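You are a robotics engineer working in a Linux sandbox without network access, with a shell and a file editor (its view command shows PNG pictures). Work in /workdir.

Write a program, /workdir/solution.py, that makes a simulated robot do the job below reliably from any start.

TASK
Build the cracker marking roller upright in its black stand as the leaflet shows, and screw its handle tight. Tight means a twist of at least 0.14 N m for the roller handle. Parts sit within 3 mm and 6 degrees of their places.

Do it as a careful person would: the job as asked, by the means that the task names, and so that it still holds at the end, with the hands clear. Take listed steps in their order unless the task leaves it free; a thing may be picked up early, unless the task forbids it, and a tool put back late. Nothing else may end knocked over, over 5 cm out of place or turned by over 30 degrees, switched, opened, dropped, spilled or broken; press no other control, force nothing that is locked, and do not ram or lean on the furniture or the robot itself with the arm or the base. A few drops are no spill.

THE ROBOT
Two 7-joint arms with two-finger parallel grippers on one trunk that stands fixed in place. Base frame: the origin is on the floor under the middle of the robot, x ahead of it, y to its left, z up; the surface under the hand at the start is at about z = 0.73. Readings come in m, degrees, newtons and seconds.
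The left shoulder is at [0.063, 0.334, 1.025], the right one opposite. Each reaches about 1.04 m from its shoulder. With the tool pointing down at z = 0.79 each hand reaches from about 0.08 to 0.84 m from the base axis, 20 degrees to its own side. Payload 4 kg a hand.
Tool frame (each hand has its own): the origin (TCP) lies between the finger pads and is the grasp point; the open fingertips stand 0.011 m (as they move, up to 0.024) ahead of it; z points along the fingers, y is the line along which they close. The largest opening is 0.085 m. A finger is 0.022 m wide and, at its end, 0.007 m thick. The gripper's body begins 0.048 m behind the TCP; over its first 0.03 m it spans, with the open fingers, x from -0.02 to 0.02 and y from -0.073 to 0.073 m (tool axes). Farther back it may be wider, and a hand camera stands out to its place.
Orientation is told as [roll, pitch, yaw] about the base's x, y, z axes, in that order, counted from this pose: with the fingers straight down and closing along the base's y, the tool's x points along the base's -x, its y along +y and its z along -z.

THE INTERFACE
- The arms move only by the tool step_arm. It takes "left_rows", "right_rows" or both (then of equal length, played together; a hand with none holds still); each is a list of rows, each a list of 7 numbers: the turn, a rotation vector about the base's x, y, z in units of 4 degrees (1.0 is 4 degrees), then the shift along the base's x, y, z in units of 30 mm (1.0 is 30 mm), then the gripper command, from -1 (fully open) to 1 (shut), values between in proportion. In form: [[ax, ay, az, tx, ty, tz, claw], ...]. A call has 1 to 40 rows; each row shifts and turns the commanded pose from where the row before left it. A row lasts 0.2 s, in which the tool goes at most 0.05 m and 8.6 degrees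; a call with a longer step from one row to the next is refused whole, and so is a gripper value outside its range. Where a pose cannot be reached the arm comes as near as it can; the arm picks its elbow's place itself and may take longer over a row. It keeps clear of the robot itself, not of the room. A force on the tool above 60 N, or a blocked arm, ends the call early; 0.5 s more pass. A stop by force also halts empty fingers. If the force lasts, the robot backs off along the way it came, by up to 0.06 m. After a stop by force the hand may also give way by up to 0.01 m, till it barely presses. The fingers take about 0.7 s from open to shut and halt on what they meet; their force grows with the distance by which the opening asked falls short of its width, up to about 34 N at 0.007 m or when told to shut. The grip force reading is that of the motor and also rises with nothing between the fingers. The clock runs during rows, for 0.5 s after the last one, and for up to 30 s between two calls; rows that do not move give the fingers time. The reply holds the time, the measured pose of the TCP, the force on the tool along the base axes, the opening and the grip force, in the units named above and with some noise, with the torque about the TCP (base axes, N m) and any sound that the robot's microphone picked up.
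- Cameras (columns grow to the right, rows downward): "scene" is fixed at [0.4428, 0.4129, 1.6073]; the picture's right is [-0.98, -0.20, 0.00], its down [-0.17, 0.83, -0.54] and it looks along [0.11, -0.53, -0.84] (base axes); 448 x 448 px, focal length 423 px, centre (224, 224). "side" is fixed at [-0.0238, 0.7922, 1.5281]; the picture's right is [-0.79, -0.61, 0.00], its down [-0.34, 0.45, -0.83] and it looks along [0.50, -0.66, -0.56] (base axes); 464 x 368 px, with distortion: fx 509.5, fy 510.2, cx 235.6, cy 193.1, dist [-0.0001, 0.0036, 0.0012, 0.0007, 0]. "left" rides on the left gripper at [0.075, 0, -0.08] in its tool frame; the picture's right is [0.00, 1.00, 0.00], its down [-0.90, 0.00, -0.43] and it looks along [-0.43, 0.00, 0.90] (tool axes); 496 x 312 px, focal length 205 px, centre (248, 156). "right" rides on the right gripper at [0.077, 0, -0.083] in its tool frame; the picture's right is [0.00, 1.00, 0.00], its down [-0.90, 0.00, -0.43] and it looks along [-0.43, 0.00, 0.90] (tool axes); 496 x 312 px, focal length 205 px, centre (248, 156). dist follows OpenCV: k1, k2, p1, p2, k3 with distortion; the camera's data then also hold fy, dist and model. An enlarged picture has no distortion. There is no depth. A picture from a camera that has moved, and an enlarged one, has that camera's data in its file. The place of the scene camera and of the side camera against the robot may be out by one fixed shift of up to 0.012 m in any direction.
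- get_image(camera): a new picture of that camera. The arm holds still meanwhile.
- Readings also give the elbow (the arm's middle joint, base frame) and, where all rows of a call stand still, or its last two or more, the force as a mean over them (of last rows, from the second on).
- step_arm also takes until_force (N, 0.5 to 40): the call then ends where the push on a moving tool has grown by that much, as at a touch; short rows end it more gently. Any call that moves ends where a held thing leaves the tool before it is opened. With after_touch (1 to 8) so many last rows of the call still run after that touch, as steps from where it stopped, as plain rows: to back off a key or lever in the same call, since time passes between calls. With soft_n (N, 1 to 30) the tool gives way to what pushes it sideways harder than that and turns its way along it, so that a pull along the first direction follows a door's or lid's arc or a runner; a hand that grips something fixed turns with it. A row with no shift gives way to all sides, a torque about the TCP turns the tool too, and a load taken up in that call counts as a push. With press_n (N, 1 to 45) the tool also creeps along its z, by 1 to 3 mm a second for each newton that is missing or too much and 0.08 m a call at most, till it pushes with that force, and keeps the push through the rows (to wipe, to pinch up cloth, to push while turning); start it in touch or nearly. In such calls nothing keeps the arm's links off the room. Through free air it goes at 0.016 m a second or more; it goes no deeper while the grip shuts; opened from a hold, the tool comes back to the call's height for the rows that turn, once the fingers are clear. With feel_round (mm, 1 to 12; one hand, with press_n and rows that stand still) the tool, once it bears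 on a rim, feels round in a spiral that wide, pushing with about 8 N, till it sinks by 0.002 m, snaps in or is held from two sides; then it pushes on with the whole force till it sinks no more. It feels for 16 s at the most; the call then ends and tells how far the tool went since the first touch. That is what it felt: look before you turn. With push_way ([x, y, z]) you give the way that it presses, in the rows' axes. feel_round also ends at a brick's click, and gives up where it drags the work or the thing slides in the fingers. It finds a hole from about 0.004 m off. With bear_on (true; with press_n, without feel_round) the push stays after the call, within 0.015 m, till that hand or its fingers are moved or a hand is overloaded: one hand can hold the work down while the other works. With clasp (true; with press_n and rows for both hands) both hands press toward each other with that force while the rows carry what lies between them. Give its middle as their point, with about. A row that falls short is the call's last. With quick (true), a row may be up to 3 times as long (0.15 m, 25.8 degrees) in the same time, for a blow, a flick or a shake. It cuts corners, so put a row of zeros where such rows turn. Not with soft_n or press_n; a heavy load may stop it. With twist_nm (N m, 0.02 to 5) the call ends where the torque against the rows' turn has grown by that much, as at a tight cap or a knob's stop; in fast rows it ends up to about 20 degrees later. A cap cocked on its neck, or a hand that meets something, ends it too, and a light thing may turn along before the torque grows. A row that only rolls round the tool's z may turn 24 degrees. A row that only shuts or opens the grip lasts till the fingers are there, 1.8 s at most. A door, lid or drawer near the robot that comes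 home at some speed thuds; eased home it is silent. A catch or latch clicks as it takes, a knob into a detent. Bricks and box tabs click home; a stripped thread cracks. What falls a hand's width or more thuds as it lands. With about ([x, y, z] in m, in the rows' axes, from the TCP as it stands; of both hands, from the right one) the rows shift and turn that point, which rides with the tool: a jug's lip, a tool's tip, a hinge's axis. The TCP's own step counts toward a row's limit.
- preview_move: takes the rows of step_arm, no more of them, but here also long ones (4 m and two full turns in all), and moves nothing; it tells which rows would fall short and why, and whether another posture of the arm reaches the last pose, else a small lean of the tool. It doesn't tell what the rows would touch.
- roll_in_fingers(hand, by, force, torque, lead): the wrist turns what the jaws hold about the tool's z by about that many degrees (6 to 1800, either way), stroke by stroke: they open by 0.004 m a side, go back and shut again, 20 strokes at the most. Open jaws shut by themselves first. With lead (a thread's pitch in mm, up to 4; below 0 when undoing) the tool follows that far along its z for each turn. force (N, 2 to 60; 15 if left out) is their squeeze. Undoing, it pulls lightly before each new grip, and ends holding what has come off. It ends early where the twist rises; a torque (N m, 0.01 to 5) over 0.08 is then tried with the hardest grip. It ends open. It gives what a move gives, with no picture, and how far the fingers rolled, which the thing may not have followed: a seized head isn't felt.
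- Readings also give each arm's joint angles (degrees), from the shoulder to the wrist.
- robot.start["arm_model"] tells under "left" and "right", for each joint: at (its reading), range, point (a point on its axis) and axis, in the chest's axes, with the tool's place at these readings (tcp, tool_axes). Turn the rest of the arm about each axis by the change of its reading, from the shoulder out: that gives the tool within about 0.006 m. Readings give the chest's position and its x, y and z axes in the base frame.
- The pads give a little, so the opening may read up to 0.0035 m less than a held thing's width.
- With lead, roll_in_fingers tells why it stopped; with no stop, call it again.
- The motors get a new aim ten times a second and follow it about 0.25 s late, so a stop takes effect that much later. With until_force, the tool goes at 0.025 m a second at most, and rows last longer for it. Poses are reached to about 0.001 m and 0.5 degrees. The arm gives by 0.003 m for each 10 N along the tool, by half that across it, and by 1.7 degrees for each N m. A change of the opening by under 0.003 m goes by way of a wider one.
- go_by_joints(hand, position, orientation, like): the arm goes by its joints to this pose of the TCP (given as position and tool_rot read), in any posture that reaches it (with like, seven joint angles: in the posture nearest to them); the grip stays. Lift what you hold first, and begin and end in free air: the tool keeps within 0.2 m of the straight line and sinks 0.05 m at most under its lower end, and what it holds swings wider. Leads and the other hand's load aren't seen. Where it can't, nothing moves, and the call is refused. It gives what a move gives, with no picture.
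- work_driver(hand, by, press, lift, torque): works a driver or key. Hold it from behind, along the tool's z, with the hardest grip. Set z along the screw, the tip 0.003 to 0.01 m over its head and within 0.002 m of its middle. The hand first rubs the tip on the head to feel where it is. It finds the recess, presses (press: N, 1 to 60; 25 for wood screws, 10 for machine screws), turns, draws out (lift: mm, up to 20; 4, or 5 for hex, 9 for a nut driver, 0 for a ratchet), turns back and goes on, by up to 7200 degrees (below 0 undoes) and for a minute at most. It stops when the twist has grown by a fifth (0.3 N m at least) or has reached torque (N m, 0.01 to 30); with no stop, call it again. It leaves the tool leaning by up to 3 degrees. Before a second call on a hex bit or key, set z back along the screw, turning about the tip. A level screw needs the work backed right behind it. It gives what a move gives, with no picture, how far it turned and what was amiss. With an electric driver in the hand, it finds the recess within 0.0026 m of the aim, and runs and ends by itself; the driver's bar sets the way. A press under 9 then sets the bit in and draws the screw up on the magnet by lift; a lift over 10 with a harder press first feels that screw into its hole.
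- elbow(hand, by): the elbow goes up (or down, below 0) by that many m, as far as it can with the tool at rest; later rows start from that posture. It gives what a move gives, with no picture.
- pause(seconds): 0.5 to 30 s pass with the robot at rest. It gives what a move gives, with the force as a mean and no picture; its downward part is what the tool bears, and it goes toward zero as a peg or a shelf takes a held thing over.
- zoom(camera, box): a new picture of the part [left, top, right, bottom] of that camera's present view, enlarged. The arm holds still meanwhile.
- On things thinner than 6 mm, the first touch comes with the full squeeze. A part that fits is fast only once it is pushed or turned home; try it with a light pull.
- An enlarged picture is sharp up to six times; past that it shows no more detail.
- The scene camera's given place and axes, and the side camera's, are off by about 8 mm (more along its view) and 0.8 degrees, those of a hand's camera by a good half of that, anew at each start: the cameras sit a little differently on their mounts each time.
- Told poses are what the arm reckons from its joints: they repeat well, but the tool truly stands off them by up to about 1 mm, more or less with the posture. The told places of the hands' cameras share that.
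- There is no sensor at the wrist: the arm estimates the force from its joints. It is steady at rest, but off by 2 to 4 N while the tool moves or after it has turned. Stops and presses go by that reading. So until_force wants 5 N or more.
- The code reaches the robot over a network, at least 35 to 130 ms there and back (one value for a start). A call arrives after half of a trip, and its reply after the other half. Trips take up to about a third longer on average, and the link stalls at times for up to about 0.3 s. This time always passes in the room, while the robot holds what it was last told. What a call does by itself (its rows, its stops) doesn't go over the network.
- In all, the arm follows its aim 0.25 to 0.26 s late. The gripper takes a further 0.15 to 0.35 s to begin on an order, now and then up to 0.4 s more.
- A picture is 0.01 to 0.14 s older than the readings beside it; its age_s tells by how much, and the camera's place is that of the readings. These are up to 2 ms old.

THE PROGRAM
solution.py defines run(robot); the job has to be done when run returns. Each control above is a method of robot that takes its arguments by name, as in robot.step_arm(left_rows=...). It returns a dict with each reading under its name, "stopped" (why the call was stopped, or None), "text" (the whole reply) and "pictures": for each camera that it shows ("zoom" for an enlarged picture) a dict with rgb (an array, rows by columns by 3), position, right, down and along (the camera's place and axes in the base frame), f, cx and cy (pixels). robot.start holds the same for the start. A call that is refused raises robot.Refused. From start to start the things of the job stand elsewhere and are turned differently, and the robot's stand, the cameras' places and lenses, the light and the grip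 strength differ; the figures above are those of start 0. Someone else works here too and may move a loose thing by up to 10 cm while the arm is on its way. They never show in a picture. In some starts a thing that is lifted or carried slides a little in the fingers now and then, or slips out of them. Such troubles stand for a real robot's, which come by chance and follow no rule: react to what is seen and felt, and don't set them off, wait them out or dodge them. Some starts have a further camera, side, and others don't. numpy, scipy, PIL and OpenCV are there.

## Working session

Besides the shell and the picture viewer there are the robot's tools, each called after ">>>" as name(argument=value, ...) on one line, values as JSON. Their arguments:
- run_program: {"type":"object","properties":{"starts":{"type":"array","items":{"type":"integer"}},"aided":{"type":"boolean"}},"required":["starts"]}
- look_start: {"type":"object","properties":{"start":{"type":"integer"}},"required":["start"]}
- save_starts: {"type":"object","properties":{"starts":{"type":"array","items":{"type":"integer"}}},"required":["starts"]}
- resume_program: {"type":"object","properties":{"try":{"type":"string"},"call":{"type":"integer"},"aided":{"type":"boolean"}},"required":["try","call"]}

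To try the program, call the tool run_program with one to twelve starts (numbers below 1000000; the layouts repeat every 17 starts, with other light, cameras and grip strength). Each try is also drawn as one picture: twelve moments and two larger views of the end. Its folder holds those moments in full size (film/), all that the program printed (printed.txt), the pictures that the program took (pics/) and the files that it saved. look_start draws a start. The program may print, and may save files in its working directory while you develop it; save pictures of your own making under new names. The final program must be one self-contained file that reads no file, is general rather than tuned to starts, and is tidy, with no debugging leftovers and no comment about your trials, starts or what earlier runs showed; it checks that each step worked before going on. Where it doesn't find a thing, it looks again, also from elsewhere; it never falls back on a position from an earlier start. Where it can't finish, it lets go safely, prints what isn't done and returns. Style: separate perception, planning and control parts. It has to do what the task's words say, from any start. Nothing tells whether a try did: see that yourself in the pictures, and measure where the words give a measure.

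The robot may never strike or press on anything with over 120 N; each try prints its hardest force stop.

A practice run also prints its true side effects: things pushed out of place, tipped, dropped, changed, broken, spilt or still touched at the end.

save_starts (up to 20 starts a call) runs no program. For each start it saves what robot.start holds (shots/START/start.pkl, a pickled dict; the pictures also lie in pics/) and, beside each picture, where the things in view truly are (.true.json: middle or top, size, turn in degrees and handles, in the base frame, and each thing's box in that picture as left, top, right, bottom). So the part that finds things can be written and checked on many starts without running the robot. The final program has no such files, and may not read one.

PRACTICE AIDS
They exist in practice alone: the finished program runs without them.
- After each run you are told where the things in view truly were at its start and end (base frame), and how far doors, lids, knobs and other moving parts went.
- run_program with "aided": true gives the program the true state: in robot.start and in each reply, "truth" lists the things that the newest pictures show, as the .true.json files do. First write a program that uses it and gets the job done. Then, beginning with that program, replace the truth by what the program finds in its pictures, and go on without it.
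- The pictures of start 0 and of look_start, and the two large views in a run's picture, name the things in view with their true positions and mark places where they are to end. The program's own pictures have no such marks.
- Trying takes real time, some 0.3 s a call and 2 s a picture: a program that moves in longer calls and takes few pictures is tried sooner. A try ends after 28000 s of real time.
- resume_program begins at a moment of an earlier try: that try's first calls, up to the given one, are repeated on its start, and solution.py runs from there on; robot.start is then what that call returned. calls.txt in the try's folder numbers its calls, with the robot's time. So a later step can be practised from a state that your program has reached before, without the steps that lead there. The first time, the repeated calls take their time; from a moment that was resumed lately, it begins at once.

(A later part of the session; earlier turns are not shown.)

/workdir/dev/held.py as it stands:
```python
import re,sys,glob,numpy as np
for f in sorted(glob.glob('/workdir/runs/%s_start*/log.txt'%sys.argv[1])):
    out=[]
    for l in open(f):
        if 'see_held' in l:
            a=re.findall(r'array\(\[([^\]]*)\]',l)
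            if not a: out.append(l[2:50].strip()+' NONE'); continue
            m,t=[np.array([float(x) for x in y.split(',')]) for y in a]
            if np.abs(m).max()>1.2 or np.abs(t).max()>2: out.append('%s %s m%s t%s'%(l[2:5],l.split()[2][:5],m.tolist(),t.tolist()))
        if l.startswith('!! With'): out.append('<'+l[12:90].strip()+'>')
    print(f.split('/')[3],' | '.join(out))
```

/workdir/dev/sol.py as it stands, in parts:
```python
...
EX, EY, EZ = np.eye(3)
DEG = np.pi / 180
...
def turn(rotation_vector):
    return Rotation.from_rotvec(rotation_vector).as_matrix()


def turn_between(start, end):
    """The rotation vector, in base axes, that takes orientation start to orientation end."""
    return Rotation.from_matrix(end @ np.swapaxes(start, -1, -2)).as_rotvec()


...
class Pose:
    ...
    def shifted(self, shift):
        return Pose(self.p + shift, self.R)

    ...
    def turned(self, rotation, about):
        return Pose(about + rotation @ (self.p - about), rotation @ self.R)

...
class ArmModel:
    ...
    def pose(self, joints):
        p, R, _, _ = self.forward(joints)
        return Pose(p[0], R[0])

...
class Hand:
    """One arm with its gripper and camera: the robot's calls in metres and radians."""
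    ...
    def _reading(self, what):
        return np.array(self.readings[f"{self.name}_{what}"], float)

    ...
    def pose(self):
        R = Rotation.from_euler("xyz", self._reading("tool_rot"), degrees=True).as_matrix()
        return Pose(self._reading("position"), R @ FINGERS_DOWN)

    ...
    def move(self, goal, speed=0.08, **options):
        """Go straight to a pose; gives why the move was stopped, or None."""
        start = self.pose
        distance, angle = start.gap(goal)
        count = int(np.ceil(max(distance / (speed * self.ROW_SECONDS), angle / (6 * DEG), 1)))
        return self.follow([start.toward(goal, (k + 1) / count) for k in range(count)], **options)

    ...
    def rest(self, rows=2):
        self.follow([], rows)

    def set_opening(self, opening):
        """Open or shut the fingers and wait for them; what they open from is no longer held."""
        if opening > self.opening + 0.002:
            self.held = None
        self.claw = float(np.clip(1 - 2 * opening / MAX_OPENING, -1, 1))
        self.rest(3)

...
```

```bash
cd /workdir && cat dev/log.py dev/o.py dev/ed.py dev/v.sh dev/scr.py; ls runs | tail -30
```

```text
"""dev wrapper: logs calls and fits; solution.py imports this"""
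import sys,os,time,pickle,traceback,builtins,copy as _c
import numpy as np, cv2
import sol
from sol import *
np.set_printoptions(precision=4,suppress=True,linewidth=250)
L=None; N=[0]; T0=time.time(); SEEN=[0]
def log(*a): print(*a,file=L,flush=True)
def mm(v): return np.round(np.asarray(v)*1000,1)
def slim(x):
    if isinstance(x,Picture):
        y=_c.copy(x); y.rgb=x.rgb.astype(np.uint8); y.log=None; y.colour=x.colour[0,0].copy(); y._directions={}; y.hidden_beyond=x.hidden_beyond.astype(np.float16); y.camera=_c.copy(x.camera); return y
    if isinstance(x,(list,tuple)): return type(x)(slim(v) for v in x)
    if isinstance(x,dict): return {k:slim(v) for k,v in x.items()}
    return _c.deepcopy(x) if isinstance(x,(Scene,Thing)) else x
def draw(pic,items,scale=1):
    im=cv2.resize(pic.rgb[...,::-1].astype(np.uint8),None,fx=scale,fy=scale,interpolation=cv2.INTER_CUBIC)
    for shape,pose in items:
        sp=pic.eye.inverse()@pose; P,T,Wt=edges_in_view(shape,sp); seen=sp.apply(P)
        for (u,v),ok in zip((pic.pixels(seen)+0.5)*scale-0.5,pic.shows(seen)):
            if abs(u)<5000 and abs(v)<5000: cv2.circle(im,(int(u*8),int(v*8)),7,(255,0,255) if ok else (255,255,0),-1,cv2.LINE_AA,3)
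    return im
SC=[]
def wrap(name,after):
    f=getattr(sol,name)
    def g(*a,**k):
        SEEN[0]+=1; tag='%03d_%s'%(SEEN[0],name); pickle.dump(slim(a),open('ov/%s.pkl'%tag,'wb')); del SC[:]
        r=f(*a,**k); after(tag,r,*a); return r
    setattr(sol,name,g)
_bf=sol.best_fit
def bf(*a,**k):
    r=_bf(*a,**k); SC.append(round(float(r[0]),2)); return r
sol.best_fit=bf
def save(tag,ims): cv2.imwrite('ov/%s.jpg'%tag,np.hstack(ims),[1,92])
def tl(p): return round(np.degrees(angle_between(p.axis,EZ)))
def a_survey(tag,r,scene,pics,wanted):
    log('#',tag,len(scene.loose),'of',len(wanted),'board',scene.board.pose.p,'stand',scene.stand.pose.p,'leaflet',scene.leaflet and scene.leaflet.p)
    for t in scene.loose: log('#    ',t.kind,t.pose.p,tl(t.pose))
    save(tag,[draw(p,[(SHAPES[x.kind],x.pose) for x in scene.loose+[scene.stand,scene.board]]) for p in pics])
def a_again(tag,r,thing,pic,scene):
    log('#',tag,thing.kind,SC,r and (r.pose.p,'moved',mm(r.pose.p-thing.pose.p),'tilt',tl(thing.pose),tl(r.pose))); save(tag,[draw(pic,[(SHAPES[thing.kind],(r or thing).pose)])])
def a_held(tag,r,part,pic):
    log('#',tag,part.kind,SC,r and ('moved',mm(r.pose.p-part.pose.p),'turned',np.degrees(np.cross(part.pose.axis,r.pose.axis)).round(1))); save(tag,[draw(pic.in_tool_frame(),[(SHAPES[part.kind],(r or part).pose)])])
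def a_seat(tag,r,scene,pic):
    log('#',tag,r,SC,'stand',scene.stand.pose.p,'axle',mm(scene.axle.p-scene.stand.pose.p),'tip',scene.on_rod(0.14),mm(scene.on_rod(0.14)-scene.stand.pose.p)[:2])
    save(tag,[draw(pic,[(block_shape,scene.stand.pose),(stack_shape(scene),scene.axle)] if scene.mounted else [(stand_shape,scene.stand.pose)])])
def a_place(tag,r,kind,pose,pic):
    log('#',tag,kind,r,SC); save(tag,[draw(pic,[(top_shape(kind),pose)])])
def a_hole(tag,r,h,pic): log('#',tag,h.pose.axis,r.pose.axis)
for n,a in (('read_survey',a_survey),('see_again',a_again),('see_held',a_held),('see_seat',a_seat),('is_in_place',a_place),('with_hole_found',a_hole)): wrap(n,a)
def method(cls,name,show):
    f=getattr(cls,name)
    def g(self,*a,**k):
        t=time.process_time(); r=f(self,*a,**k); s=show(self,r,*a)
        if s is not None: log('>',name,s,'cpu %.0f'%(time.process_time()-t))
        return r
    setattr(cls,name,g)
def st(s): return '%s cost %.1f lean %s at %s z %s J %s'%(s.hand,s.cost,s.grip and tuple(s.grip),s.poses[0].p.round(3),s.poses[0].axis.round(2),np.degrees(s.joints).round().astype(int))
method(Builder,'follow_route',lambda b,r,*a:st(r))
method(Builder,'rank_grasps',lambda b,r,*a:[(s.hand[0],*s.grip,round(float(s.cost),1)) for s in sorted(r,key=lambda s:s.cost)[:5]])
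method(Builder,'felt_twist',lambda b,r,*a:round(r,2))
method(Hand,'feel',lambda h,r,*a:'left %.1f'%(r*1000))
_cc=Builder.calibrate_cameras
def cc(b,views,pads):
    pickle.dump(slim((views,pads)),open('ov/calib.pkl','wb')); _cc(b,views,pads)
    for h in b.hands.values(): log('# calib',h.name,mm(h.camera.mount.p-h.camera.told_mount.p),np.degrees(turn_between(h.camera.told_mount.R,h.camera.mount.R)).round(2))
Builder.calibrate_cameras=cc
class Proxy:
    def __init__(s,robot): s.robot=robot; s.start=robot.start; s.Refused=robot.Refused; s.last=dict(robot.start)
    def __getattr__(s,name):
        def call(**k):
            try: r=getattr(s.robot,name)(**k)
            except s.Refused as e: log('REFUSED',name,e); raise
            N[0]+=1; h=k.get('hand') or k.get('camera') or ('left' if 'left_rows' in k else 'right')
            if name=='zoom':
                if h in HANDS:
                    R=Rotation.from_euler('xyz',s.last[h+'_tool_rot'],degrees=True).as_matrix()@FINGERS_DOWN
                    m=Pose(np.array(s.last[h+'_position']),R).inverse()@told_eye(r['pictures']['zoom'])
                    log(N[0],'zoom',h,k['box'],'mount',mm(m.p),np.degrees(Rotation.from_matrix(m.R).as_euler('xyz')).round(2),r.get(h+'_position'))
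                return r
            s.last.update(r); rows=k.get(h+'_rows')
            extra=[x for x in r if (' ' in x and 'mean force' not in x and x.split(' ')[0] not in('chest','left_joint','right_joint','stops','left','right','stopped','hardest')) or 'sound' in x or 'heard' in x]
            log(N[0],'t%.0f/%.0f'%(r['t'],time.time()-T0),h[0],name[:4],'' if rows is None else 'n%d d%s c%.2f'%(len(rows),mm(np.sum(rows,0)[3:6]*0.03),rows[0][6]),{a:b for a,b in k.items() if a in('until_force','twist_nm','press_n','soft_n','feel_round')} or '',
                r[h+'_position'],'w',r[h+'_width'],'F',r[h+'_wrist_force'],'Tz',r[h+'_torque'][2],('STOP '+r['stopped'][:110]) if r['stopped'] else '',[(x,r[x]) for x in extra] or '',
                ('J',np.round(r[h+'_joint angles']).astype(int).tolist()) if rows is None else '')
            return r
        return call
def run(robot,main=None):
    global L
    os.makedirs('ov',exist_ok=True); L=open('log.txt','w'); notes=[]
    def pr(*a):
        s=' '.join(map(str,a)); log('!!',s)
        if not s.startswith('Step'): notes.append(s[:110])
    sol.print=pr
    try: (main or sol.run)(Proxy(robot))
    except Exception: log(traceback.format_exc()); notes.append(traceback.format_exc()[-400:])
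    print(' | '.join(notes[:3]+notes[3:][-3:]),'real %.0f'%(time.time()-T0))
"""offline helpers on a run's ov/*.pkl"""
import sys,glob,pickle,time,json,os
sys.path.insert(0,'/workdir/dev')
import sol
from sol import *
import importlib.util
np.set_printoptions(precision=4,suppress=True,linewidth=200)
def fat(x):
    if isinstance(x,Picture):
        if x.log is None:
            c=x.colour; x.rgb=x.rgb.astype(np.float32); x.log=np.log(x.rgb+10); x.colour=(x.log@x.TO_COLOUR.T).astype(np.float32); x.colour+=c-x.colour[0,0]
            x.hidden_beyond=x.hidden_beyond.astype(np.float32)
    elif isinstance(x,(list,tuple)): [fat(v) for v in x]
    elif isinstance(x,dict): [fat(v) for v in x.values()]
    return x
def ld(f): return fat(pickle.load(open(f,'rb')))
def ov(run,pat='*'): return sorted(glob.glob('/workdir/runs/%s*/ov/%s.pkl'%(run,pat)))
def mm(v): return np.round(np.asarray(v)*1000,1)
def draw(pic,items,scale=1,text=None):
    im=cv2.resize(pic.rgb[...,::-1].astype(np.uint8),None,fx=scale,fy=scale,interpolation=cv2.INTER_CUBIC)
    for shape,pose in items:
        sp=pic.eye.inverse()@pose; P,T,Wt=edges_in_view(shape,sp); seen=sp.apply(P)
        for (u,v),ok in zip((pic.pixels(seen)+0.5)*scale-0.5,pic.shows(seen)):
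            if abs(u)<5000 and abs(v)<5000: cv2.circle(im,(int(u*8),int(v*8)),7,(255,0,255) if ok else (255,255,0),-1,cv2.LINE_AA,3)
    if text: cv2.putText(im,text,(3,14),0,0.45,(0,255,255),1)
    return im
def mont(ims,cols,out='/tmp/m.png'):
    H=max(i.shape[0] for i in ims);W=max(i.shape[1] for i in ims)
    g=np.zeros(((len(ims)+cols-1)//cols*H,cols*W,3),np.uint8)
    for k,i in enumerate(ims):
        r,c=divmod(k,cols); g[r*H:r*H+i.shape[0],c*W:c*W+i.shape[1]]=i
    cv2.imwrite(out,g)
def sub(f,a,b,n=1):
    f='/workdir/'+(f if '/' in f else 'src/'+f); s=open(f).read(); assert s.count(a)>=1,(f,a); open(f,'w').write(s.replace(a,b) if n==0 else s.replace(a,b,n))
def between(f,a,b,new):
    f='/workdir/'+(f if '/' in f else 'src/'+f); s=open(f).read(); i=s.index(a); j=s.index(b,i) if b else len(s); open(f,'w').write(s[:i]+new+s[j:])
#!/bin/bash
# v.sh run from to : compact log lines
sed -E "s/\('(left|right)_mean force', \[[^]]*\]\),? ?//g; s/\[\] //; s/array//g; s/np.float64//g; s/ +/ /g; s/ cpu [0-9]$//; s/; the commanded pose.*one//; s/ mount \[.*None//" /workdir/runs/$1*/log.txt | awk -v a=$2 -v b=$3 '/^[0-9]+ /{n=$1} n>=a&&n<=b' | cut -c1-${4:-200}
import re,sys
for s in sys.argv[2:]:
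    out=[]
    for l in open('/workdir/runs/%s_start%s/log.txt'%(sys.argv[1],s)):
        if 'twist_nm' in l:
            w=float(re.search(r' w ([\d.]+)',l)[1]); tz=float(re.search(r'Tz (\S+)',l)[1]); n=re.search(r' n(\d+)',l)[1]; row=re.search(r'in row (\d+)',l)
            out.append('%.1f/%.2f%s'%(w*1000,tz,'S'+row[1] if row else ''))
        elif 'felt_twist' in l: out.append('[%s]'%l.split()[2])
        elif ' n17 ' in l and out: out.append('|')
    print(s,'strokes',out.count('|'),' '.join(out[-26:]))
013_start1
014_start1
015_start1
016_start1
016_start18
016_start35
018_start19
018_start22
018_start26
018_start31
019_start19
020_start1
021_start0
021_start19
021_start21
021_start22
022_start0
022_start1
022_start10
022_start11
022_start14
022_start15
022_start16
022_start19
022_start22
022_start3
022_start7
022_start8
023_start1
023_start3
```

```bash
cd /workdir && python3 dev/scr.py 022 0 7 19 10 22 1 3 8 11 15 16; for s in 0 7 19 10 22 1 3 8 11 14 15 16; do echo "== $s"; awk '/Step 10/{f=1} f' runs/022_start$s/log.txt | grep -E '^> feel|see_held|see_again|!!' | cut -c1-170; done
```

```text
0 strokes 16 | 23.9/-0.01 23.9/-0.07 23.9/0.12 | 23.9/-0.01 23.9/0.05 23.9/0.03 | 23.9/0.02 23.9/0.10 23.9/0.01 | 23.9/-0.06 23.9/0.02 24.8/0.09 [0.2] | 25.2/0.23S3 [0.14] 25.9/-0.05S2 [0.08] 25.9/0.22S2 [0.15] 26.8/0.22S2 [0.26]
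7 strokes 16 | 24.0/-0.09 24.0/-0.14 24.0/-0.04S4 [-0.09] 24.0/0.04S3 [0.15] 24.3/0.08S2 [-0.0] | 25.2/0.05S3 [0.08] 25.5/0.11S2 [0.13] 25.5/0.28S2 [0.2] 26.4/0.16S2 [0.14] 26.7/0.08S2 [0.13] 26.7/0.24S2 [0.03] 27.3/0.03S2 [-0.06] 27.9/0.18S3 [0.24]
19 strokes 16 23.9/0.26S5 [0.1] 23.9/-0.09 | 23.9/0.22S8 [0.02] 23.9/-0.16 23.9/-0.03S6 [0.07] 23.9/0.13S2 [-0.02] 24.5/-0.04S3 [0.14] | 25.7/0.09S3 [0.15] 25.7/0.25S2 [0.2] 25.7/0.21S2 [0.21] 26.0/0.06S2 [0.07] 26.0/0.15S2 [0.16] 26.0/0.27S2 [0.24]
10 strokes 16 | 24.0/-0.03 24.0/0.02 24.0/-0.15 | 24.0/-0.02 24.0/-0.06 24.0/0.06S4 [0.06] 24.0/-0.12S3 [-0.09] 24.0/0.13S3 [-0.07] | 25.7/0.15S3 [0.11] 25.7/0.04S2 [0.14] 25.9/0.26S2 [0.2] 25.9/0.31S2 [0.16] 25.9/0.30S2 [0.1] 25.9/-0.02S2 [0.29]
22 strokes 16 24.0/0.04 24.0/0.05 24.0/0.03 | 24.0/0.04 24.0/-0.03 24.0/-0.04 | 24.0/-0.04 24.0/0.00 24.0/-0.11 | 24.0/0.00 24.0/-0.05 24.0/0.06 | 24.0/0.11 24.0/-0.10 24.0/0.07 | 24.0/0.01 24.0/0.12 24.7/0.16 | 27.1/0.16S4 [0.3]
1 strokes 16 24.0/-0.04 24.0/0.00 24.0/0.04 | 24.0/-0.10 24.0/0.05 24.0/-0.05 | 24.0/-0.06 24.0/-0.12 24.0/0.07 | 24.0/-0.16 24.0/0.07S6 [0.06] 24.4/0.15 24.4/0.14 | 24.0/0.27S3 [0.05] 25.2/0.12S3 [0.18] 25.6/0.24S2 [0.19] 26.0/0.25S2 [0.26]
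3 strokes 16 23.9/-0.05 23.9/-0.06 | 23.9/0.21S7 [-0.0] 23.9/0.07 23.9/-0.07 | 23.9/0.18S5 [-0.01] 23.9/0.08 24.4/0.11S7 [0.07] 24.7/0.06 [0.23] | 25.5/0.23S3 [0.18] 26.5/0.19S2 [0.15] 26.8/0.25S2 [0.18] 27.3/0.09S3 [0.16] 28.1/0.30S2 [0.33]
8 strokes 16 | 24.1/0.02 24.1/-0.08 24.1/0.09 | 24.1/0.01 24.1/-0.06 24.1/0.14 | 24.1/0.07S6 [-0.01] 24.1/0.01 24.1/0.10 | 24.1/-0.09 24.1/0.10S3 [0.0] 24.1/0.04 24.4/0.15 | 25.2/0.17S3 [0.2] 27.4/0.21S3 [0.21] 27.8/0.20S2 [0.26]
11 strokes 16 23.9/-0.06 23.9/0.14S7 [0.02] 23.9/-0.17 | 23.9/-0.06 23.9/0.14S5 [-0.0] 23.9/-0.13 23.9/0.32S3 [0.02] 23.9/-0.10 | 23.9/0.05 23.9/-0.16 23.9/0.08 | 23.9/0.08 23.9/-0.02 25.5/0.02 [0.12] | 28.9/0.23S6 [0.2] 28.9/0.18S2 [0.43]
15 strokes 16 25.5/0.11S2 [-0.01] 27.8/0.21S3 [0.23] 27.8/0.13S2 [0.23] 28.5/-0.01S2 [0.16] 28.5/0.15S2 [0.22] 29.2/0.06S3 [-0.02] 29.2/0.18S2 [0.2] 29.2/0.14S2 [0.18] 29.2/-0.04S2 [-0.01] 29.6/0.17S2 [0.14] 29.2/0.37S2 [0.06] 29.2/0.18S2 [0.2] 29.6/0.16S2 [0.31]
16 strokes 16 [0.14] | 23.9/0.19S7 [0.18] 23.9/0.11S3 [0.01] 23.9/-0.18 23.9/0.09 | 23.9/0.07S5 [0.13] 23.9/0.07S2 [-0.06] 23.9/0.13S8 [-0.04] 23.9/-0.12S7 [0.08] 23.9/0.13S2 [-0.14] 23.9/0.16S3 [0.17] | 23.9/0.15S2 [0.11] 24.8/0.19S3 [0.25]
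== 0
!! Step 10: the guide ring is in place.
# 052_see_again handle [0.91, 0.78] (array([ 0.799 , -0.0921,  0.7463]), 'moved', array([-3.2, -1.8,  4.3]), 'tilt', 90, 90)
# 054_see_again handle [0.91, 0.87] (array([ 0.8006, -0.0902,  0.742 ]), 'moved', array([ 1.6,  1.9, -4.3]), 'tilt', 90, 90)
> feel left 0.7 cpu 0
# 055_see_held handle [] ('moved', array([-1.8, -0. ,  1.1]), 'turned', array([-0. ,  0.1, -0. ]))
> feel left 3.0 cpu 0
# 056_see_again handle [0.98, 0.98] (array([ 0.5022, -0.0014,  0.752 ]), 'moved', array([ 1.4, -1. , -0. ]), 'tilt', 90, 90)
> feel left 0.7 cpu 0
# 057_see_held handle [] ('moved', array([ 0. ,  0. , -0.3]), 'turned', array([-0., -0., -0.]))
> feel left 4.8 cpu 0
# 058_see_again handle [0.98, 0.98] (array([0.5415, 0.0995, 0.752 ]), 'moved', array([ 0.1,  0.1, -0. ]), 'tilt', 90, 90)
> feel left 0.2 cpu 0
# 059_see_held handle [] ('moved', array([ 0.1,  0. , -0.6]), 'turned', array([-0. , -0.1, -0. ]))
> feel left 4.7 cpu 0
# 060_see_again handle [0.98, 0.98] (array([ 0.5008, -0.0002,  0.752 ]), 'moved', array([ 0.2,  0.2, -0.1]), 'tilt', 90, 90)
> feel left 1.4 cpu 0
# 061_see_held handle [] ('moved', array([ 0.3,  0. , -0.4]), 'turned', array([ 0. , -0.1,  0. ]))
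> feel left 5.0 cpu 0
# 062_see_again handle [0.98, 0.98] (array([0.5408, 0.0992, 0.752 ]), 'moved', array([ 0. ,  0. , -0.1]), 'tilt', 90, 90)
> feel left 0.5 cpu 0
# 063_see_held handle [] ('moved', array([ 0.1,  0. , -0.6]), 'turned', array([-0. , -0.1, -0. ]))
> feel left 5.3 cpu 0
# 064_see_again handle [0.96, 0.9] (array([0.5008, 0.    , 0.77  ]), 'moved', array([ 0.3, -0.1, -0.1]), 'tilt', 0, 0)
!! With the handle: the handle could not be taken so that it can be mounted.
# 067_see_again handle [0.96, 0.88] (array([0.5008, 0.    , 0.77  ]), 'moved', array([-0.9,  0.5,  0. ]), 'tilt', 0, 0)
# 069_see_again handle [0.88, 0.91] (array([0.5015, 0.    , 0.77  ]), 'moved', array([ 0.7, -0. ,  0. ]), 'tilt', 180, 180)
> feel left 0.5 cpu 0
# 071_see_held handle [] ('moved', array([ 0.2, -0. ,  0.5]), 'turned', array([0. , 0.7, 0. ]))
> feel left 6.4 cpu 0
# 072_see_again handle [0.98, 0.97] (array([0.5403, 0.1001, 0.752 ]), 'moved', array([-0.1, -0.1, -0. ]), 'tilt', 90, 90)
> feel left 0.2 cpu 0
# 073_see_held handle [] ('moved', array([-0. ,  0. , -0.2]), 'turned', array([ 0., -0., -0.]))
> feel left 5.1 cpu 0
# 074_see_again handle [0.96, 0.89] (array([ 0.5005, -0.02  ,  0.77  ]), 'moved', array([ 0.3,  0.6, -0.1]), 'tilt', 0, 0)
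> feel left 0.5 cpu 0
# 076_see_held handle [] ('moved', array([-0.1,  0. , -1.2]), 'turned', array([0., 1., 0.]))
# 078_see_held handle [] ('moved', array([ 0.1, -0. , -0.2]), 'turned', array([0. , 0.2, 0. ]))
> feel left 3.8 cpu 0
!! The handle bears a twist of 0.26 N m.
!! Step 11: the handle is in place.
!! The roller is built.
== 7
!! Step 10: the guide ring is in place.
# 054_see_again handle [0.92, 0.89] (array([0.7647, 0.0973, 0.742 ]), 'moved', array([ 0.3, -0.3,  0. ]), 'tilt', 90, 90)
# 056_see_again handle [0.84, 0.82] (array([0.7623, 0.0974, 0.742 ]), 'moved', array([-2.4,  0.1,  0. ]), 'tilt', 90, 90)
> feel left 0.7 cpu 0
# 057_see_held handle [] ('moved', array([-1.6, -0. ,  1.2]), 'turned', array([-0. ,  0.1,  0. ]))
> feel left 2.5 cpu 0
# 058_see_again handle [0.96, 0.95] (array([ 0.4895, -0.007 ,  0.752 ]), 'moved', array([-2.1, -2.1, -0.1]), 'tilt', 90, 90)
> feel left 0.9 cpu 0
# 059_see_held handle [] ('moved', array([-0.3,  0. , -0.3]), 'turned', array([-0. , -0.1,  0. ]))
> feel left 5.1 cpu 0
# 060_see_again handle [0.95, 0.93] (array([ 0.5502, -0.0851,  0.77  ]), 'moved', array([-0.4,  0.9, -0. ]), 'tilt', 0, 0)
> feel left 0.6 cpu 0
# 062_see_held handle [] ('moved', array([-0.6, -0. , -1.2]), 'turned', array([ 0. ,  0.7, -0. ]))
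# 064_see_held handle [] ('moved', array([ 0.1, -0. , -0.1]), 'turned', array([ 0. ,  0.2, -0. ]))
> feel left 2.9 cpu 0
!! The handle bears a twist of 0.24 N m.
!! Step 11: the handle is in place.
!! The roller is built.
== 19
!! Step 10: the guide ring is in place.
# 066_see_again handle [0.97, 0.88] (array([ 0.507 , -0.2315,  0.77  ]), 'moved', array([0.6, 0.9, 0. ]), 'tilt', 0, 0)
> feel left 0.8 cpu 0
# 068_see_held handle [] ('moved', array([ 0.4,  0. , -1.6]), 'turned', array([-0. ,  1.2, -0. ]))
# 070_see_held handle [] ('moved', array([ 0.4,  0. , -0.4]), 'turned', array([-0. ,  0.4, -0. ]))
> feel left 4.5 cpu 0
!! The handle bears a twist of 0.24 N m.
!! Step 11: the handle is in place.
!! The roller is built.
== 10
!! Step 10: the guide ring is in place.
# 053_see_again handle [0.96, 0.93] (array([0.5412, 0.1413, 0.77  ]), 'moved', array([-1.4,  0.2,  0. ]), 'tilt', 0, 0)
> feel left 1.3 cpu 0
# 055_see_held handle [] ('moved', array([ 1.4,  0. , -0.9]), 'turned', array([-0. ,  1.1,  0. ]))
# 057_see_held handle [] ('moved', array([ 0.5,  0. , -0.1]), 'turned', array([-0. ,  0.3,  0. ]))
> feel left 3.7 cpu 0
!! The handle bears a twist of 0.29 N m.
!! Step 11: the handle is in place.
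!! The roller is built.
== 22
!! Step 10: the guide ring is in place.
# 052_see_again handle [0.93, 0.93] (array([ 0.6136, -0.2207,  0.77  ]), 'moved', array([-1. ,  0.4,  0. ]), 'tilt', 0, 0)
> feel left 0.7 cpu 0
# 054_see_held handle [] ('moved', array([-0.5,  0. , -0.1]), 'turned', array([-0. , -0.5, -0. ]))
# 056_see_held handle [] ('moved', array([-0.1,  0. , -0. ]), 'turned', array([-0. , -0.2, -0. ]))
> feel left 2.3 cpu 0
!! The handle bears a twist of 0.30 N m.
!! Step 11: the handle is in place.
!! The roller is built.
== 1
!! Step 10: the guide ring is in place.
# 057_see_again handle [0.93, 0.91] (array([ 0.3856, -0.2541,  0.77  ]), 'moved', array([-0.6, -1. ,  0. ]), 'tilt', 0, 0)
> feel left 0.6 cpu 0
# 059_see_held handle [] ('moved', array([-0.6,  0. , -0.2]), 'turned', array([-0. , -0.2, -0. ]))
# 061_see_held handle [] ('moved', array([ 0.7, -0. , -0.6]), 'turned', array([0. , 1.1, 0. ]))
> feel left 5.3 cpu 0
!! The handle bears a twist of 0.26 N m.
!! Step 11: the handle is in place.
!! The roller is built.
== 3
!! Step 10: the guide ring is in place.
# 060_see_again handle [0.93, 0.85] (array([ 0.3928, -0.0413,  0.76  ]), 'moved', array([-2.4,  0.2,  0. ]), 'tilt', 0, 0)
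> feel left 0.5 cpu 0
# 062_see_held handle [] ('moved', array([-0.2, -0. , -1.2]), 'turned', array([-0. ,  0.8, -0. ]))
# 064_see_held handle [] ('moved', array([ 0.3,  0. , -0.2]), 'turned', array([-0. ,  0.3, -0. ]))
> feel left 2.9 cpu 0
!! The handle bears a twist of 0.33 N m.
!! Step 11: the handle is in place.
!! The roller is built.
== 8
!! Step 10: the guide ring is in place.
# 052_see_again handle [0.96, 0.9] (array([ 0.4358, -0.0228,  0.77  ]), 'moved', array([-1.7,  1.1,  0. ]), 'tilt', 0, 0)
> feel left 0.7 cpu 0
# 054_see_held handle [] ('moved', array([ 0. , -0. , -1.3]), 'turned', array([-0. ,  1.1, -0. ]))
# 056_see_held handle [] ('moved', array([ 0.1,  0. , -0.1]), 'turned', array([-0. ,  0.2, -0. ]))
> feel left 3.8 cpu 0
!! The handle bears a twist of 0.26 N m.
!! Step 11: the handle is in place.
!! The roller is built.
== 11
!! Step 10: the guide ring is in place.
# 055_see_again handle [0.97, 0.9] (array([ 0.3518, -0.273 ,  0.77  ]), 'moved', array([-0.1,  0.5,  0. ]), 'tilt', 0, 0)
> feel left 0.3 cpu 0
# 057_see_held handle [] ('moved', array([ 0.1, -0. , -1.3]), 'turned', array([-0. ,  1.1, -0. ]))
# 059_see_held handle [] ('moved', array([ 0.2,  0. , -0.1]), 'turned', array([-0. ,  0.3, -0. ]))
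> feel left 4.3 cpu 0
!! The handle bears a twist of 0.43 N m.
!! Step 11: the handle is in place.
!! The roller is built.
== 14
!! Step 10: the guide ring is in place.
# 052_see_again handle [0.92, 0.92] (array([ 0.3087, -0.4133,  0.77  ]), 'moved', array([0.6, 0.6, 0. ]), 'tilt', 0, 0)
> feel left 1.3 cpu 0
# 054_see_held handle [] ('moved', array([-0.4,  0. , -0.7]), 'turned', array([0. , 0.6, 0. ]))
# 057_see_held handle [] ('moved', array([ 0.5, -0. ,  0. ]), 'turned', array([0. , 0.5, 0. ]))
> feel left 6.7 cpu 0
!! With the handle: the handle did not go in as it was held.
!! With the handle: the left arm did not get there (stopped (left hand): the force on the tool passed its limit at 63 N (the readings are from after the stop); the comman
!! With the handle: the left arm did not get there (stopped (left hand): the force on the tool passed its limit at 67 N (the readings are from after the stop); the comman
!! With the handle: the left arm did not get there (stopped (left hand): the force on the tool passed its limit at 70 N (the readings are from after the stop); the comman
!! With the handle: the left arm did not get there (stopped (left hand): the force on the tool passed its limit at 63 N (the readings are from after the stop); the comman
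!! With the handle: the left arm did not get there (stopped (left hand): the force on the tool passed its limit at 66 N (the readings are from after the stop); the comman
!! With the handle: the left arm did not get there (stopped (left hand): the force on the tool passed its limit at 67 N (the readings are from after the stop); the comman
!! While clearing the left hand: the left arm did not get there (stopped (left hand): the force on the tool passed its limit at 78 N (the readings are from after the stop
!! Not done; still to be mounted: handle.
== 15
!! Step 10: the guide ring is in place.
# 052_see_again handle [0.8, 0.85] (array([ 0.7307, -0.229 ,  0.77  ]), 'moved', array([0.8, 0.9, 0. ]), 'tilt', 0, 0)
> feel left 0.8 cpu 0
# 054_see_held handle [] ('moved', array([-0.5,  0. , -0.3]), 'turned', array([-0. , -0.2, -0. ]))
# 056_see_held handle [] ('moved', array([-0.2,  0. ,  0. ]), 'turned', array([-0. , -0.2, -0. ]))
> feel left 2.2 cpu 0
!! The handle bears a twist of 0.31 N m.
!! Step 11: the handle is in place.
!! The roller is built.
== 16
!! Step 10: the guide ring is in place.
# 056_see_again handle [0.94, 0.79] (array([ 0.5378, -0.4411,  0.7728]), 'moved', array([0.8, 0.5, 2.8]), 'tilt', 0, 1)
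> feel left 1.3 cpu 0
# 058_see_held handle [] ('moved', array([0.5, 0. , 0. ]), 'turned', array([-0. ,  0.2, -0. ]))
# 060_see_held handle [] ('moved', array([ 0.2,  0. , -0.1]), 'turned', array([-0. ,  0.1, -0. ]))
> feel left 14.0 cpu 0
# 062_see_held handle [] ('moved', array([ 0.,  0., -0.]), 'turned', array([-0.,  0., -0.]))
> feel left 14.8 cpu 0
# 064_see_held handle [] ('moved', array([ 0.,  0., -0.]), 'turned', array([-0.,  0., -0.]))
> feel left 14.8 cpu 0
!! With the handle: the handle did not go in as it was held.
> feel left 7.2 cpu 0
# 066_see_again handle [0.96, 0.88] (array([0.472 , 0.0482, 0.77  ]), 'moved', array([ 0.7, -0.3,  0. ]), 'tilt', 0, 0)
> feel left 0.8 cpu 0
# 068_see_held handle [] ('moved', array([ 0.1,  0. , -1.8]), 'turned', array([-0.,  1.,  0.]))
# 070_see_held handle [] ('moved', array([ 0.3,  0. , -0.4]), 'turned', array([-0. ,  0.4,  0. ]))
> feel left 13.9 cpu 0
# 072_see_held handle [] ('moved', array([ 0.1,  0. , -0.1]), 'turned', array([-0. ,  0.1,  0. ]))
> feel left 5.1 cpu 0
!! The handle bears a twist of 0.25 N m.
!! Step 11: the handle is in place.
!! The roller is built.
```

```bash
cd /workdir && cat solution.py; ls runs/023_start1 runs/022_start22; tail -3 runs/023_start1/calls.txt; grep -n "twist_nm" runs/022_start22/log.txt | tail -5 | cut -c1-200; dev/v.sh 022_start22 1 100000 | tail -42 | head -30; tail -32 runs/022_start22/calls.txt | cut -c1-150
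```

```text
import sys
sys.path.insert(0,"/workdir/dev")
import log
from sol import *
def main(robot):
    b=Builder(robot); b.survey(); out=[]
    spot=free_spots(b.scene)[0].copy(); spot[2]=BOARD_Z
    for name in HANDS:
        h=b.hands[name]; h.set_opening(0.054)
        for lean in (0,10,20,30,42,56):
            S=[]
            for yaw in range(0,360,30):
                R=hand_rotation(yaw*DEG,lean*DEG); p=spot-R@np.array([-0.011,0,fingertip_reach(0.054)])
                S.append(Stroke([Pose(p+0.05*EZ,R),Pose(p+0.012*EZ,R)]))
            s=b.travel(h,b.rank(h,S,0.054)); h.reach(s.poses[1].shifted(-0.005*EZ))
            h.feel(s.poses[1].shifted(-0.024*EZ)); h.rest(3)
            low=h.pose.apply([-0.011,0,fingertip_reach(h.opening)])[2]
            out.append('%s%d: %.1f F%.1f'%(name[0],lean,(low-BOARD_Z)*1000,h._reading('wrist_force')[2])); h.reach(s.poses[0])
    print(spot.round(2),' '.join(out))
def run(robot): log.run(robot,main)
runs/022_start22:
calls.txt
film
film.png
log.txt
ov
pics
printed.txt
solution.py

runs/023_start1:
calls.txt
film
film.png
log.txt
ov
pics
printed.txt
solution.py
110 225.7 s step_arm
111 226.9 s step_arm
112 228.8 s step_arm
528:386 t772/2479 r step n8 d[ 0.3  2.8 -0.3] c0.49 {'twist_nm': 0.2} [0.6797, 0.0405, 0.9858] w 0.024 F [-2.3, 0.1, -0.7] Tz 0.07   
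532:390 t781/2516 r step n8 d[-2.5  2.7 -0.2] c0.49 {'twist_nm': 0.2} [0.6815, 0.0344, 0.9856] w 0.024 F [-1.1, 0.8, -1.0] Tz 0.01   
533:391 t784/2534 r step n8 d[-1.8  2.3 -0.3] c0.49 {'twist_nm': 0.2} [0.6798, 0.0372, 0.9855] w 0.024 F [0.1, -2.2, 0.2] Tz 0.12   
534:392 t786/2554 r step n7 d[-0.   2.8 -0.3] c0.49 {'twist_nm': 0.2} [0.68, 0.0401, 0.9856] w 0.0247 F [-1.6, 1.5, 2.2] Tz 0.16   
538:396 t795/2588 r step n8 d[-2.9  2.8 -0.5] c0.49 {'twist_nm': 0.2} [0.6832, 0.0334, 0.9857] w 0.0271 F [-0.5, 0.2, -1.4] Tz 0.16 STOP stopped in row 4 (right hand): the torque grew by the amount as
375 t745/2326 r step n3 d[0. 0. 0.] c-0.04 [0.6798, 0.04, 0.9862] w 0.0444 F [-0.8, 1.5, 0.2] Tz -0.16 
376 t749/2331 r step n17 d[ 4.4 -8. -0.1] c-0.04 [0.6847, 0.0318, 0.9859] w 0.0444 F [0.6, 1.4, 1.0] Tz 0.05 
377 t750/2340 r step n3 d[0. 0. 0.] c0.49 [0.6847, 0.0318, 0.986] w 0.024 F [-0.1, 1.5, 0.8] Tz 0.01 
378 t753/2361 r step n7 d[-3.4 1.9 0.1] c0.49 {'twist_nm': 0.2} [0.6809, 0.0339, 0.9856] w 0.024 F [-0.3, -0.8, 0.0] Tz 0.0 
379 t755/2381 r step n8 d[-1.2 2.8 0.3] c0.49 {'twist_nm': 0.2} [0.6801, 0.0369, 0.9867] w 0.024 F [-1.0, -0.5, -0.7] Tz -0.05 
380 t758/2407 r step n8 d[-0.3 3.1 -0.9] c0.49 {'twist_nm': 0.2} [0.679, 0.0398, 0.9859] w 0.024 F [0.8, 1.6, 0.6] Tz 0.06 
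381 t760/2413 r step n3 d[0. 0. 0.] c-0.04 [0.6791, 0.0398, 0.9858] w 0.0444 F [1.3, -0.4, 0.1] Tz 0.14 
382 t764/2418 r step n17 d[ 5.1 -7.8 -0.1] c-0.04 [0.6841, 0.0317, 0.9858] w 0.0444 F [1.7, 1.8, -0.9] Tz 0.18 
383 t765/2426 r step n3 d[0. 0. 0.] c0.49 [0.684, 0.0317, 0.9859] w 0.024 F [1.2, 2.3, -0.4] Tz 0.14 
384 t767/2445 r step n8 d[-2.7 2. -0.2] c0.49 {'twist_nm': 0.2} [0.6817, 0.0334, 0.9858] w 0.024 F [0.1, -2.2, 0.8] Tz 0.11 
385 t770/2461 r step n8 d[-2. 3.3 -0.2] c0.49 {'twist_nm': 0.2} [0.6795, 0.0372, 0.9858] w 0.024 F [-0.7, 0.5, 0.8] Tz -0.1 
386 t772/2479 r step n8 d[ 0.3 2.8 -0.3] c0.49 {'twist_nm': 0.2} [0.6797, 0.0405, 0.9858] w 0.024 F [-2.3, 0.1, -0.7] Tz 0.07 
387 t773/2484 r step n3 d[0. 0. 0.] c-0.04 [0.6797, 0.0405, 0.9857] w 0.0444 F [-1.0, 0.5, -0.6] Tz 0.01 
388 t777/2489 r step n17 d[ 4.5 -8.5 -0.3] c-0.04 [0.6838, 0.031, 0.9855] w 0.0444 F [1.0, 0.0, -0.9] Tz 0.11 
389 t779/2498 r step n3 d[0. 0. 0.] c0.49 [0.6838, 0.031, 0.9856] w 0.024 F [1.5, 0.0, -0.8] Tz 0.15 
390 t781/2516 r step n8 d[-2.5 2.7 -0.2] c0.49 {'twist_nm': 0.2} [0.6815, 0.0344, 0.9856] w 0.024 F [-1.1, 0.8, -1.0] Tz 0.01 
391 t784/2534 r step n8 d[-1.8 2.3 -0.3] c0.49 {'twist_nm': 0.2} [0.6798, 0.0372, 0.9855] w 0.024 F [0.1, -2.2, 0.2] Tz 0.12 
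392 t786/2554 r step n7 d[-0. 2.8 -0.3] c0.49 {'twist_nm': 0.2} [0.68, 0.0401, 0.9856] w 0.0247 F [-1.6, 1.5, 2.2] Tz 0.16 
393 t788/2561 r step n3 d[0. 0. 0.] c-0.04 [0.68, 0.0402, 0.9846] w 0.0439 F [-0.6, 1.6, 0.7] Tz -0.08 
394 t792/2566 r step n17 d[ 4.2 -8.2 0.5] c-0.04 [0.6843, 0.031, 0.9856] w 0.0439 F [0.9, 1.2, 1.1] Tz 0.08 
395 t793/2577 r step n3 d[0. 0. 0.] c0.49 [0.6842, 0.0309, 0.9856] w 0.0247 F [0.8, 0.9, 2.2] Tz 0.24 
396 t795/2588 r step n8 d[-2.9 2.8 -0.5] c0.49 {'twist_nm': 0.2} [0.6832, 0.0334, 0.9857] w 0.0271 F [-0.5, 0.2, -1.4] Tz 0.16 STOP stopped in row 4 (right hand): the torque grew by the amount asked 
397 t795/2592 r step n1 d[0. 0. 0.] c0.49 [0.6832, 0.0334, 0.9857] w 0.0271 F [-0.2, 0.0, -1.6] Tz 0.18 
398 t796/2596 r step n1 d[0. 0. 0.] c0.49 [0.6832, 0.0334, 0.9857] w 0.0271 F [-0.4, 0.2, -1.6] Tz 0.16 
399 t797/2599 r step n1 d[0. 0. 0.] c0.49 [0.6831, 0.0334, 0.9857] w 0.0271 F [-0.8, -0.2, -1.3] Tz 0.16 
400 t798/2603 r step n1 d[0. 0. 0.] c0.49 [0.6831, 0.0334, 0.9857] w 0.0271 F [-0.8, -0.1, -1.6] Tz 0.17 
401 t799/2608 r step n3 d[0. 0. 0.] c-0.04 [0.6831, 0.0334, 0.9858] w 0.0439 F [-1.8, 0.4, -2.2] Tz -0.16 
402 t800/2609 r step n1 d[0. 0. 0.] c-0.04 [0.6831, 0.0334, 0.9857] w 0.0439 F [-1.5, 0.8, -2.2] Tz -0.16 
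403 t801/2610 r step n1 d[0. 0. 0.] c-0.04 [0.6831, 0.0334, 0.9857] w 0.0439 F [-1.0, 1.1, -2.2] Tz -0.12 
404 t802/2611 r step n1 d[0. 0. 0.] c-0.04 [0.6831, 0.0334, 0.9857] w 0.0439 F [-0.8, 0.6, -2.6] Tz -0.1 
379 755.0 s step_arm
380 758.0 s step_arm
381 759.5 s step_arm
382 763.5 s step_arm
383 765.2 s step_arm
384 767.4 s step_arm
385 769.5 s step_arm
386 771.7 s step_arm
387 773.2 s step_arm
388 777.2 s step_arm
389 779.0 s step_arm
390 781.1 s step_arm
391 783.5 s step_arm
392 785.8 s step_arm
393 787.6 s step_arm
394 791.5 s step_arm
395 793.3 s step_arm
396 794.6 s step_arm
397 795.3 s step_arm
398 796.1 s step_arm
399 796.8 s step_arm
400 797.6 s step_arm
401 799.3 s step_arm
402 800.1 s step_arm
403 800.8 s step_arm
404 801.6 s step_arm
405 802.3 s step_arm
406 803.5 s step_arm
407 805.2 s step_arm
408 805.2 s zoom
409 810.2 s go_by_joints
410 811.3 s step_arm
```

```bash
cd /workdir && cat src/*.py > dev/sol.py && cat > solution.py <<'E'
import sys
sys.path.insert(0,"/workdir/dev")
from sol import *
def run(robot):
    rd=dict(robot.start)
    h=Hand.__new__(Hand); h.robot,h.name,h.readings,h.claw,h.held=robot,'right',rd,1-2*0.0215/0.085,None
    start=h.pose; mid=np.array([0.6875,0.0385,0.98])
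    p=np.array([[0.6838,0.031],[0.68,0.0401]]); m=p.mean(0); d=p[1]-p[0]; c=m+np.array([d[1],-d[0]])/2
    mid=np.array([*c,0.98]); out=[]
    tool=lambda a:start.turned(turn(-a*DEG*EZ),mid).shifted(-0.00125*a/360*EZ)
    h.move(tool(54))
    for a in range(57,127,3):
        h.move(tool(a),settle=1); T=[h._reading('torque')[2]]
        for _ in range(2): h.rest(1); T.append(h._reading('torque')[2])
        out.append('%d/%.0f: w%.1f g%.0f T%.2f'%(a,-np.degrees(turn_between(start.R,h.pose.R)[2]),h.opening*1000,h._reading('gripper_force'),np.mean(T)))
    h.set_opening(0.044); h.rest(1); out.append('open T%.2f'%h._reading('torque')[2])
    print(' | '.join(out))
E
```

```text
(no output)
```

>>> resume_program(try="022_start22", call=389)

```text
start 22: the program ran to its end; ended at 846 s after 75 calls; force stops 0; side effects: roller handle is still touched; picture: runs/024_start22/film.png
truly, at the start (base frame, m): roller stand middle [0.686, 0.038, 0.76], turned 75.0 degrees; roller axle middle [0.482, -0.058, 0.752], turned 102.0 degrees; guide ring middle [0.672, -0.152, 0.745], turned 31.0 degrees; short spacer middle [0.559, 0.059, 0.746], turned 84.0 degrees; marking wheel middle [0.423, 0.132, 0.746], turned -47.0 degrees; long spacer middle [0.59, -0.405, 0.751], turned 24.0 degrees; marking wheel middle [0.552, -0.26, 0.746], turned 62.0 degrees; long spacer middle [0.754, 0.243, 0.746], turned -69.0 degrees; marking wheel middle [0.668, 0.218, 0.746], turned -24.0 degrees; short spacer middle [0.418, -0.322, 0.744], turned 117.0 degrees; guide ring middle [0.413, 0.257, 0.743], turned 53.0 degrees; roller handle middle [0.613, -0.222, 0.77], turned -177.0 degrees; grey prep board middle [0.582, -0.048, 0.735], turned -90.0 degrees
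truly, at the end (base frame, m): roller stand middle [0.686, 0.038, 0.76], turned 74.0 degrees; roller axle middle [0.686, 0.038, 0.846], turned -17.0 degrees; guide ring middle [0.686, 0.038, 0.811], turned 59.0 degrees; short spacer middle [0.686, 0.038, 0.822], turned 97.0 degrees; marking wheel middle [0.686, 0.038, 0.868], turned -96.0 degrees; long spacer middle [0.687, 0.038, 0.851], turned 114.0 degrees; marking wheel middle [0.686, 0.038, 0.901], turned 105.0 degrees; long spacer middle [0.686, 0.037, 0.884], turned -162.0 degrees; marking wheel middle [0.686, 0.038, 0.834], turned -55.0 degrees; short spacer middle [0.686, 0.037, 0.913], turned -98.0 degrees; guide ring middle [0.686, 0.038, 0.924], turned 37.0 degrees; roller handle middle [0.686, 0.037, 0.961], turned 163.0 degrees; grey prep board middle [0.582, -0.048, 0.735], turned -90.0 degrees; leaflet middle [0.912, -0.109, 0.863], turned -78.0 degrees
57/57: w24.0 g7 T0.14 | 60/60: w24.0 g6 T0.08 | 63/63: w24.0 g7 T0.16 | 66/66: w24.0 g7 T0.11 | 69/69: w24.0 g8 T0.12 | 72/72: w24.0 g6 T0.17 | 75/75: w24.0 g7 T0.16 | 78/78: w24.0 g6 T0.25 | 81/81: w24.5 g7 T0.22 | 84/84: w24.5 g8 T0.23 | 87/87: w24.5 g8 T0.28 | 90/90: w24.7 g8 T0.46 | 93/93: w24.7 g9 T0.40 | 96/96: w25.2 g10 T0.47 | 99/99: w26.4 g12 T0.51 | 102/102: w27.1 g16 T0.53 | 105/105: w28.3 g19 T0.57 | 108/108: w29.3 g22 T0.61 | 111/111: w30.0 g25 T0.65 | 114/114: w30.7 g27 T0.62 | 117/117: w31.7 g29 T0.77 | 120/118: w31.7 g30 T0.86 | 123/119: w31.7 g31 T0.78 | 126/119: w31.9 g31 T0.73 | open T0.08
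```

```bash
cd /workdir; for s in 0 7 19 10 22 1 3 8 11 14 15 16; do echo "== $s: $(awk '/see_held/{k=$3" "$4} /^> feel/{ if ($4>7.5) printf "%s:%s ", k, $4 }' runs/022_start$s/log.txt)  $(grep -c . runs/022_start$s/calls.txt) calls"; done; python3 dev/held.py 022 | cut -c1-220 | head -60
```

```text
== 0:   614 calls
== 7:   766 calls
== 19: guide ring:138.6 guide ring:138.6 guide ring:138.6 guide ring:139.0 guide ring:138.4   730 calls
== 10:   546 calls
== 22:   410 calls
== 1:   553 calls
== 3:   740 calls
== 8:   492 calls
== 11:   543 calls
== 14:   314 calls
== 15:   927 calls
== 16: guide ring:139.0 guide ring:139.3 handle []:14.0 handle []:14.8 handle []:14.8 handle []:13.9   759 calls
022_start0 055 handl m[-1.8, -0.0, 1.1] t[-0.0, 0.1, -0.0] | <handle: the handle could not be taken so that it can be mounted.>
022_start1 008 guide m[-1.4, -0.1, 1.2] t[0.1, 0.4, 0.1] | <long spacer: the long spacer has left the fingers.> | 045 short m[-2.1, -0.1, 1.0] t[-0.5, 13.9, -0.1] | 047 short m[2.8, -0.0, -3.3] t[-0.2, 2.7, -0.0] | <guid
022_start10 055 handl m[1.4, 0.0, -0.9] t[-0.0, 1.1, 0.0]
022_start11 038 marki m[-0.5, 0.1, -1.3] t[-1.6, 0.2, -0.3] | <short spacer: the short spacer has left the fingers.> | 046 short m[0.0, -0.1, -1.4] t[-0.5, -0.3, -0.2] | 051 guide m[0.0, 0.1, -1.3] t[-0.1, -0.8, -0.0] | 
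022_start14 013 short m[-1.3, 0.0, 1.3] t[0.0, -0.9, 0.0] | 023 long m[-1.1, -0.0, 0.3] t[0.3, -9.9, 0.2] | 043 short m[-0.9, -0.0, 1.5] t[0.1, -0.3, 0.0] | 048 guide m[-1.4, -0.0, 0.7] t[-0.6, -0.6, -0.2] | <handle: the
022_start15 038 marki m[-0.6, 0.1, 1.4] t[0.1, -0.7, 0.1]
022_start16 <handle: the handle did not go in as it was held.> | 068 handl m[0.1, 0.0, -1.8] t[-0.0, 1.0, 0.0]
022_start19 <guide ring: the guide ring did not go in as it was held.> | 020 guide m[-2.1, -0.0, 0.4] t[-0.1, 0.1, -0.1] | 037 long m[-2.0, 0.1, 1.1] t[0.6, -4.4, 0.3] | 068 handl m[0.4, 0.0, -1.6] t[-0.0, 1.2, -0.0]
022_start22 028 marki m[0.1, 0.0, -0.3] t[-0.7, -2.3, -0.6] | 043 short m[-3.3, -0.0, 2.3] t[0.8, -16.7, 1.0]
022_start3 <marking wheel: the fingers shut to 0.039 m, which is not the marking wheel.> | <marking wheel: the marking wheel has left the fingers.> | <marking wheel: the marking wheel has left the fingers.> | 041 long m[
022_start7 008 guide m[0.2, 0.0, 1.4] t[0.0, 0.8, 0.0] | <long spacer: the long spacer is no longer where it was.> | 035 long m[-1.7, 0.0, 0.4] t[1.4, -3.9, 0.8] | 057 handl m[-1.6, -0.0, 1.2] t[-0.0, 0.1, 0.0]
022_start8 025 long m[-0.4, -0.0, -1.6] t[0.0, 0.3, 0.0] | 043 short m[-0.2, 0.0, 0.5] t[0.5, -4.0, 0.3] | 054 handl m[0.0, -0.0, -1.3] t[-0.0, 1.1, -0.0]
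```

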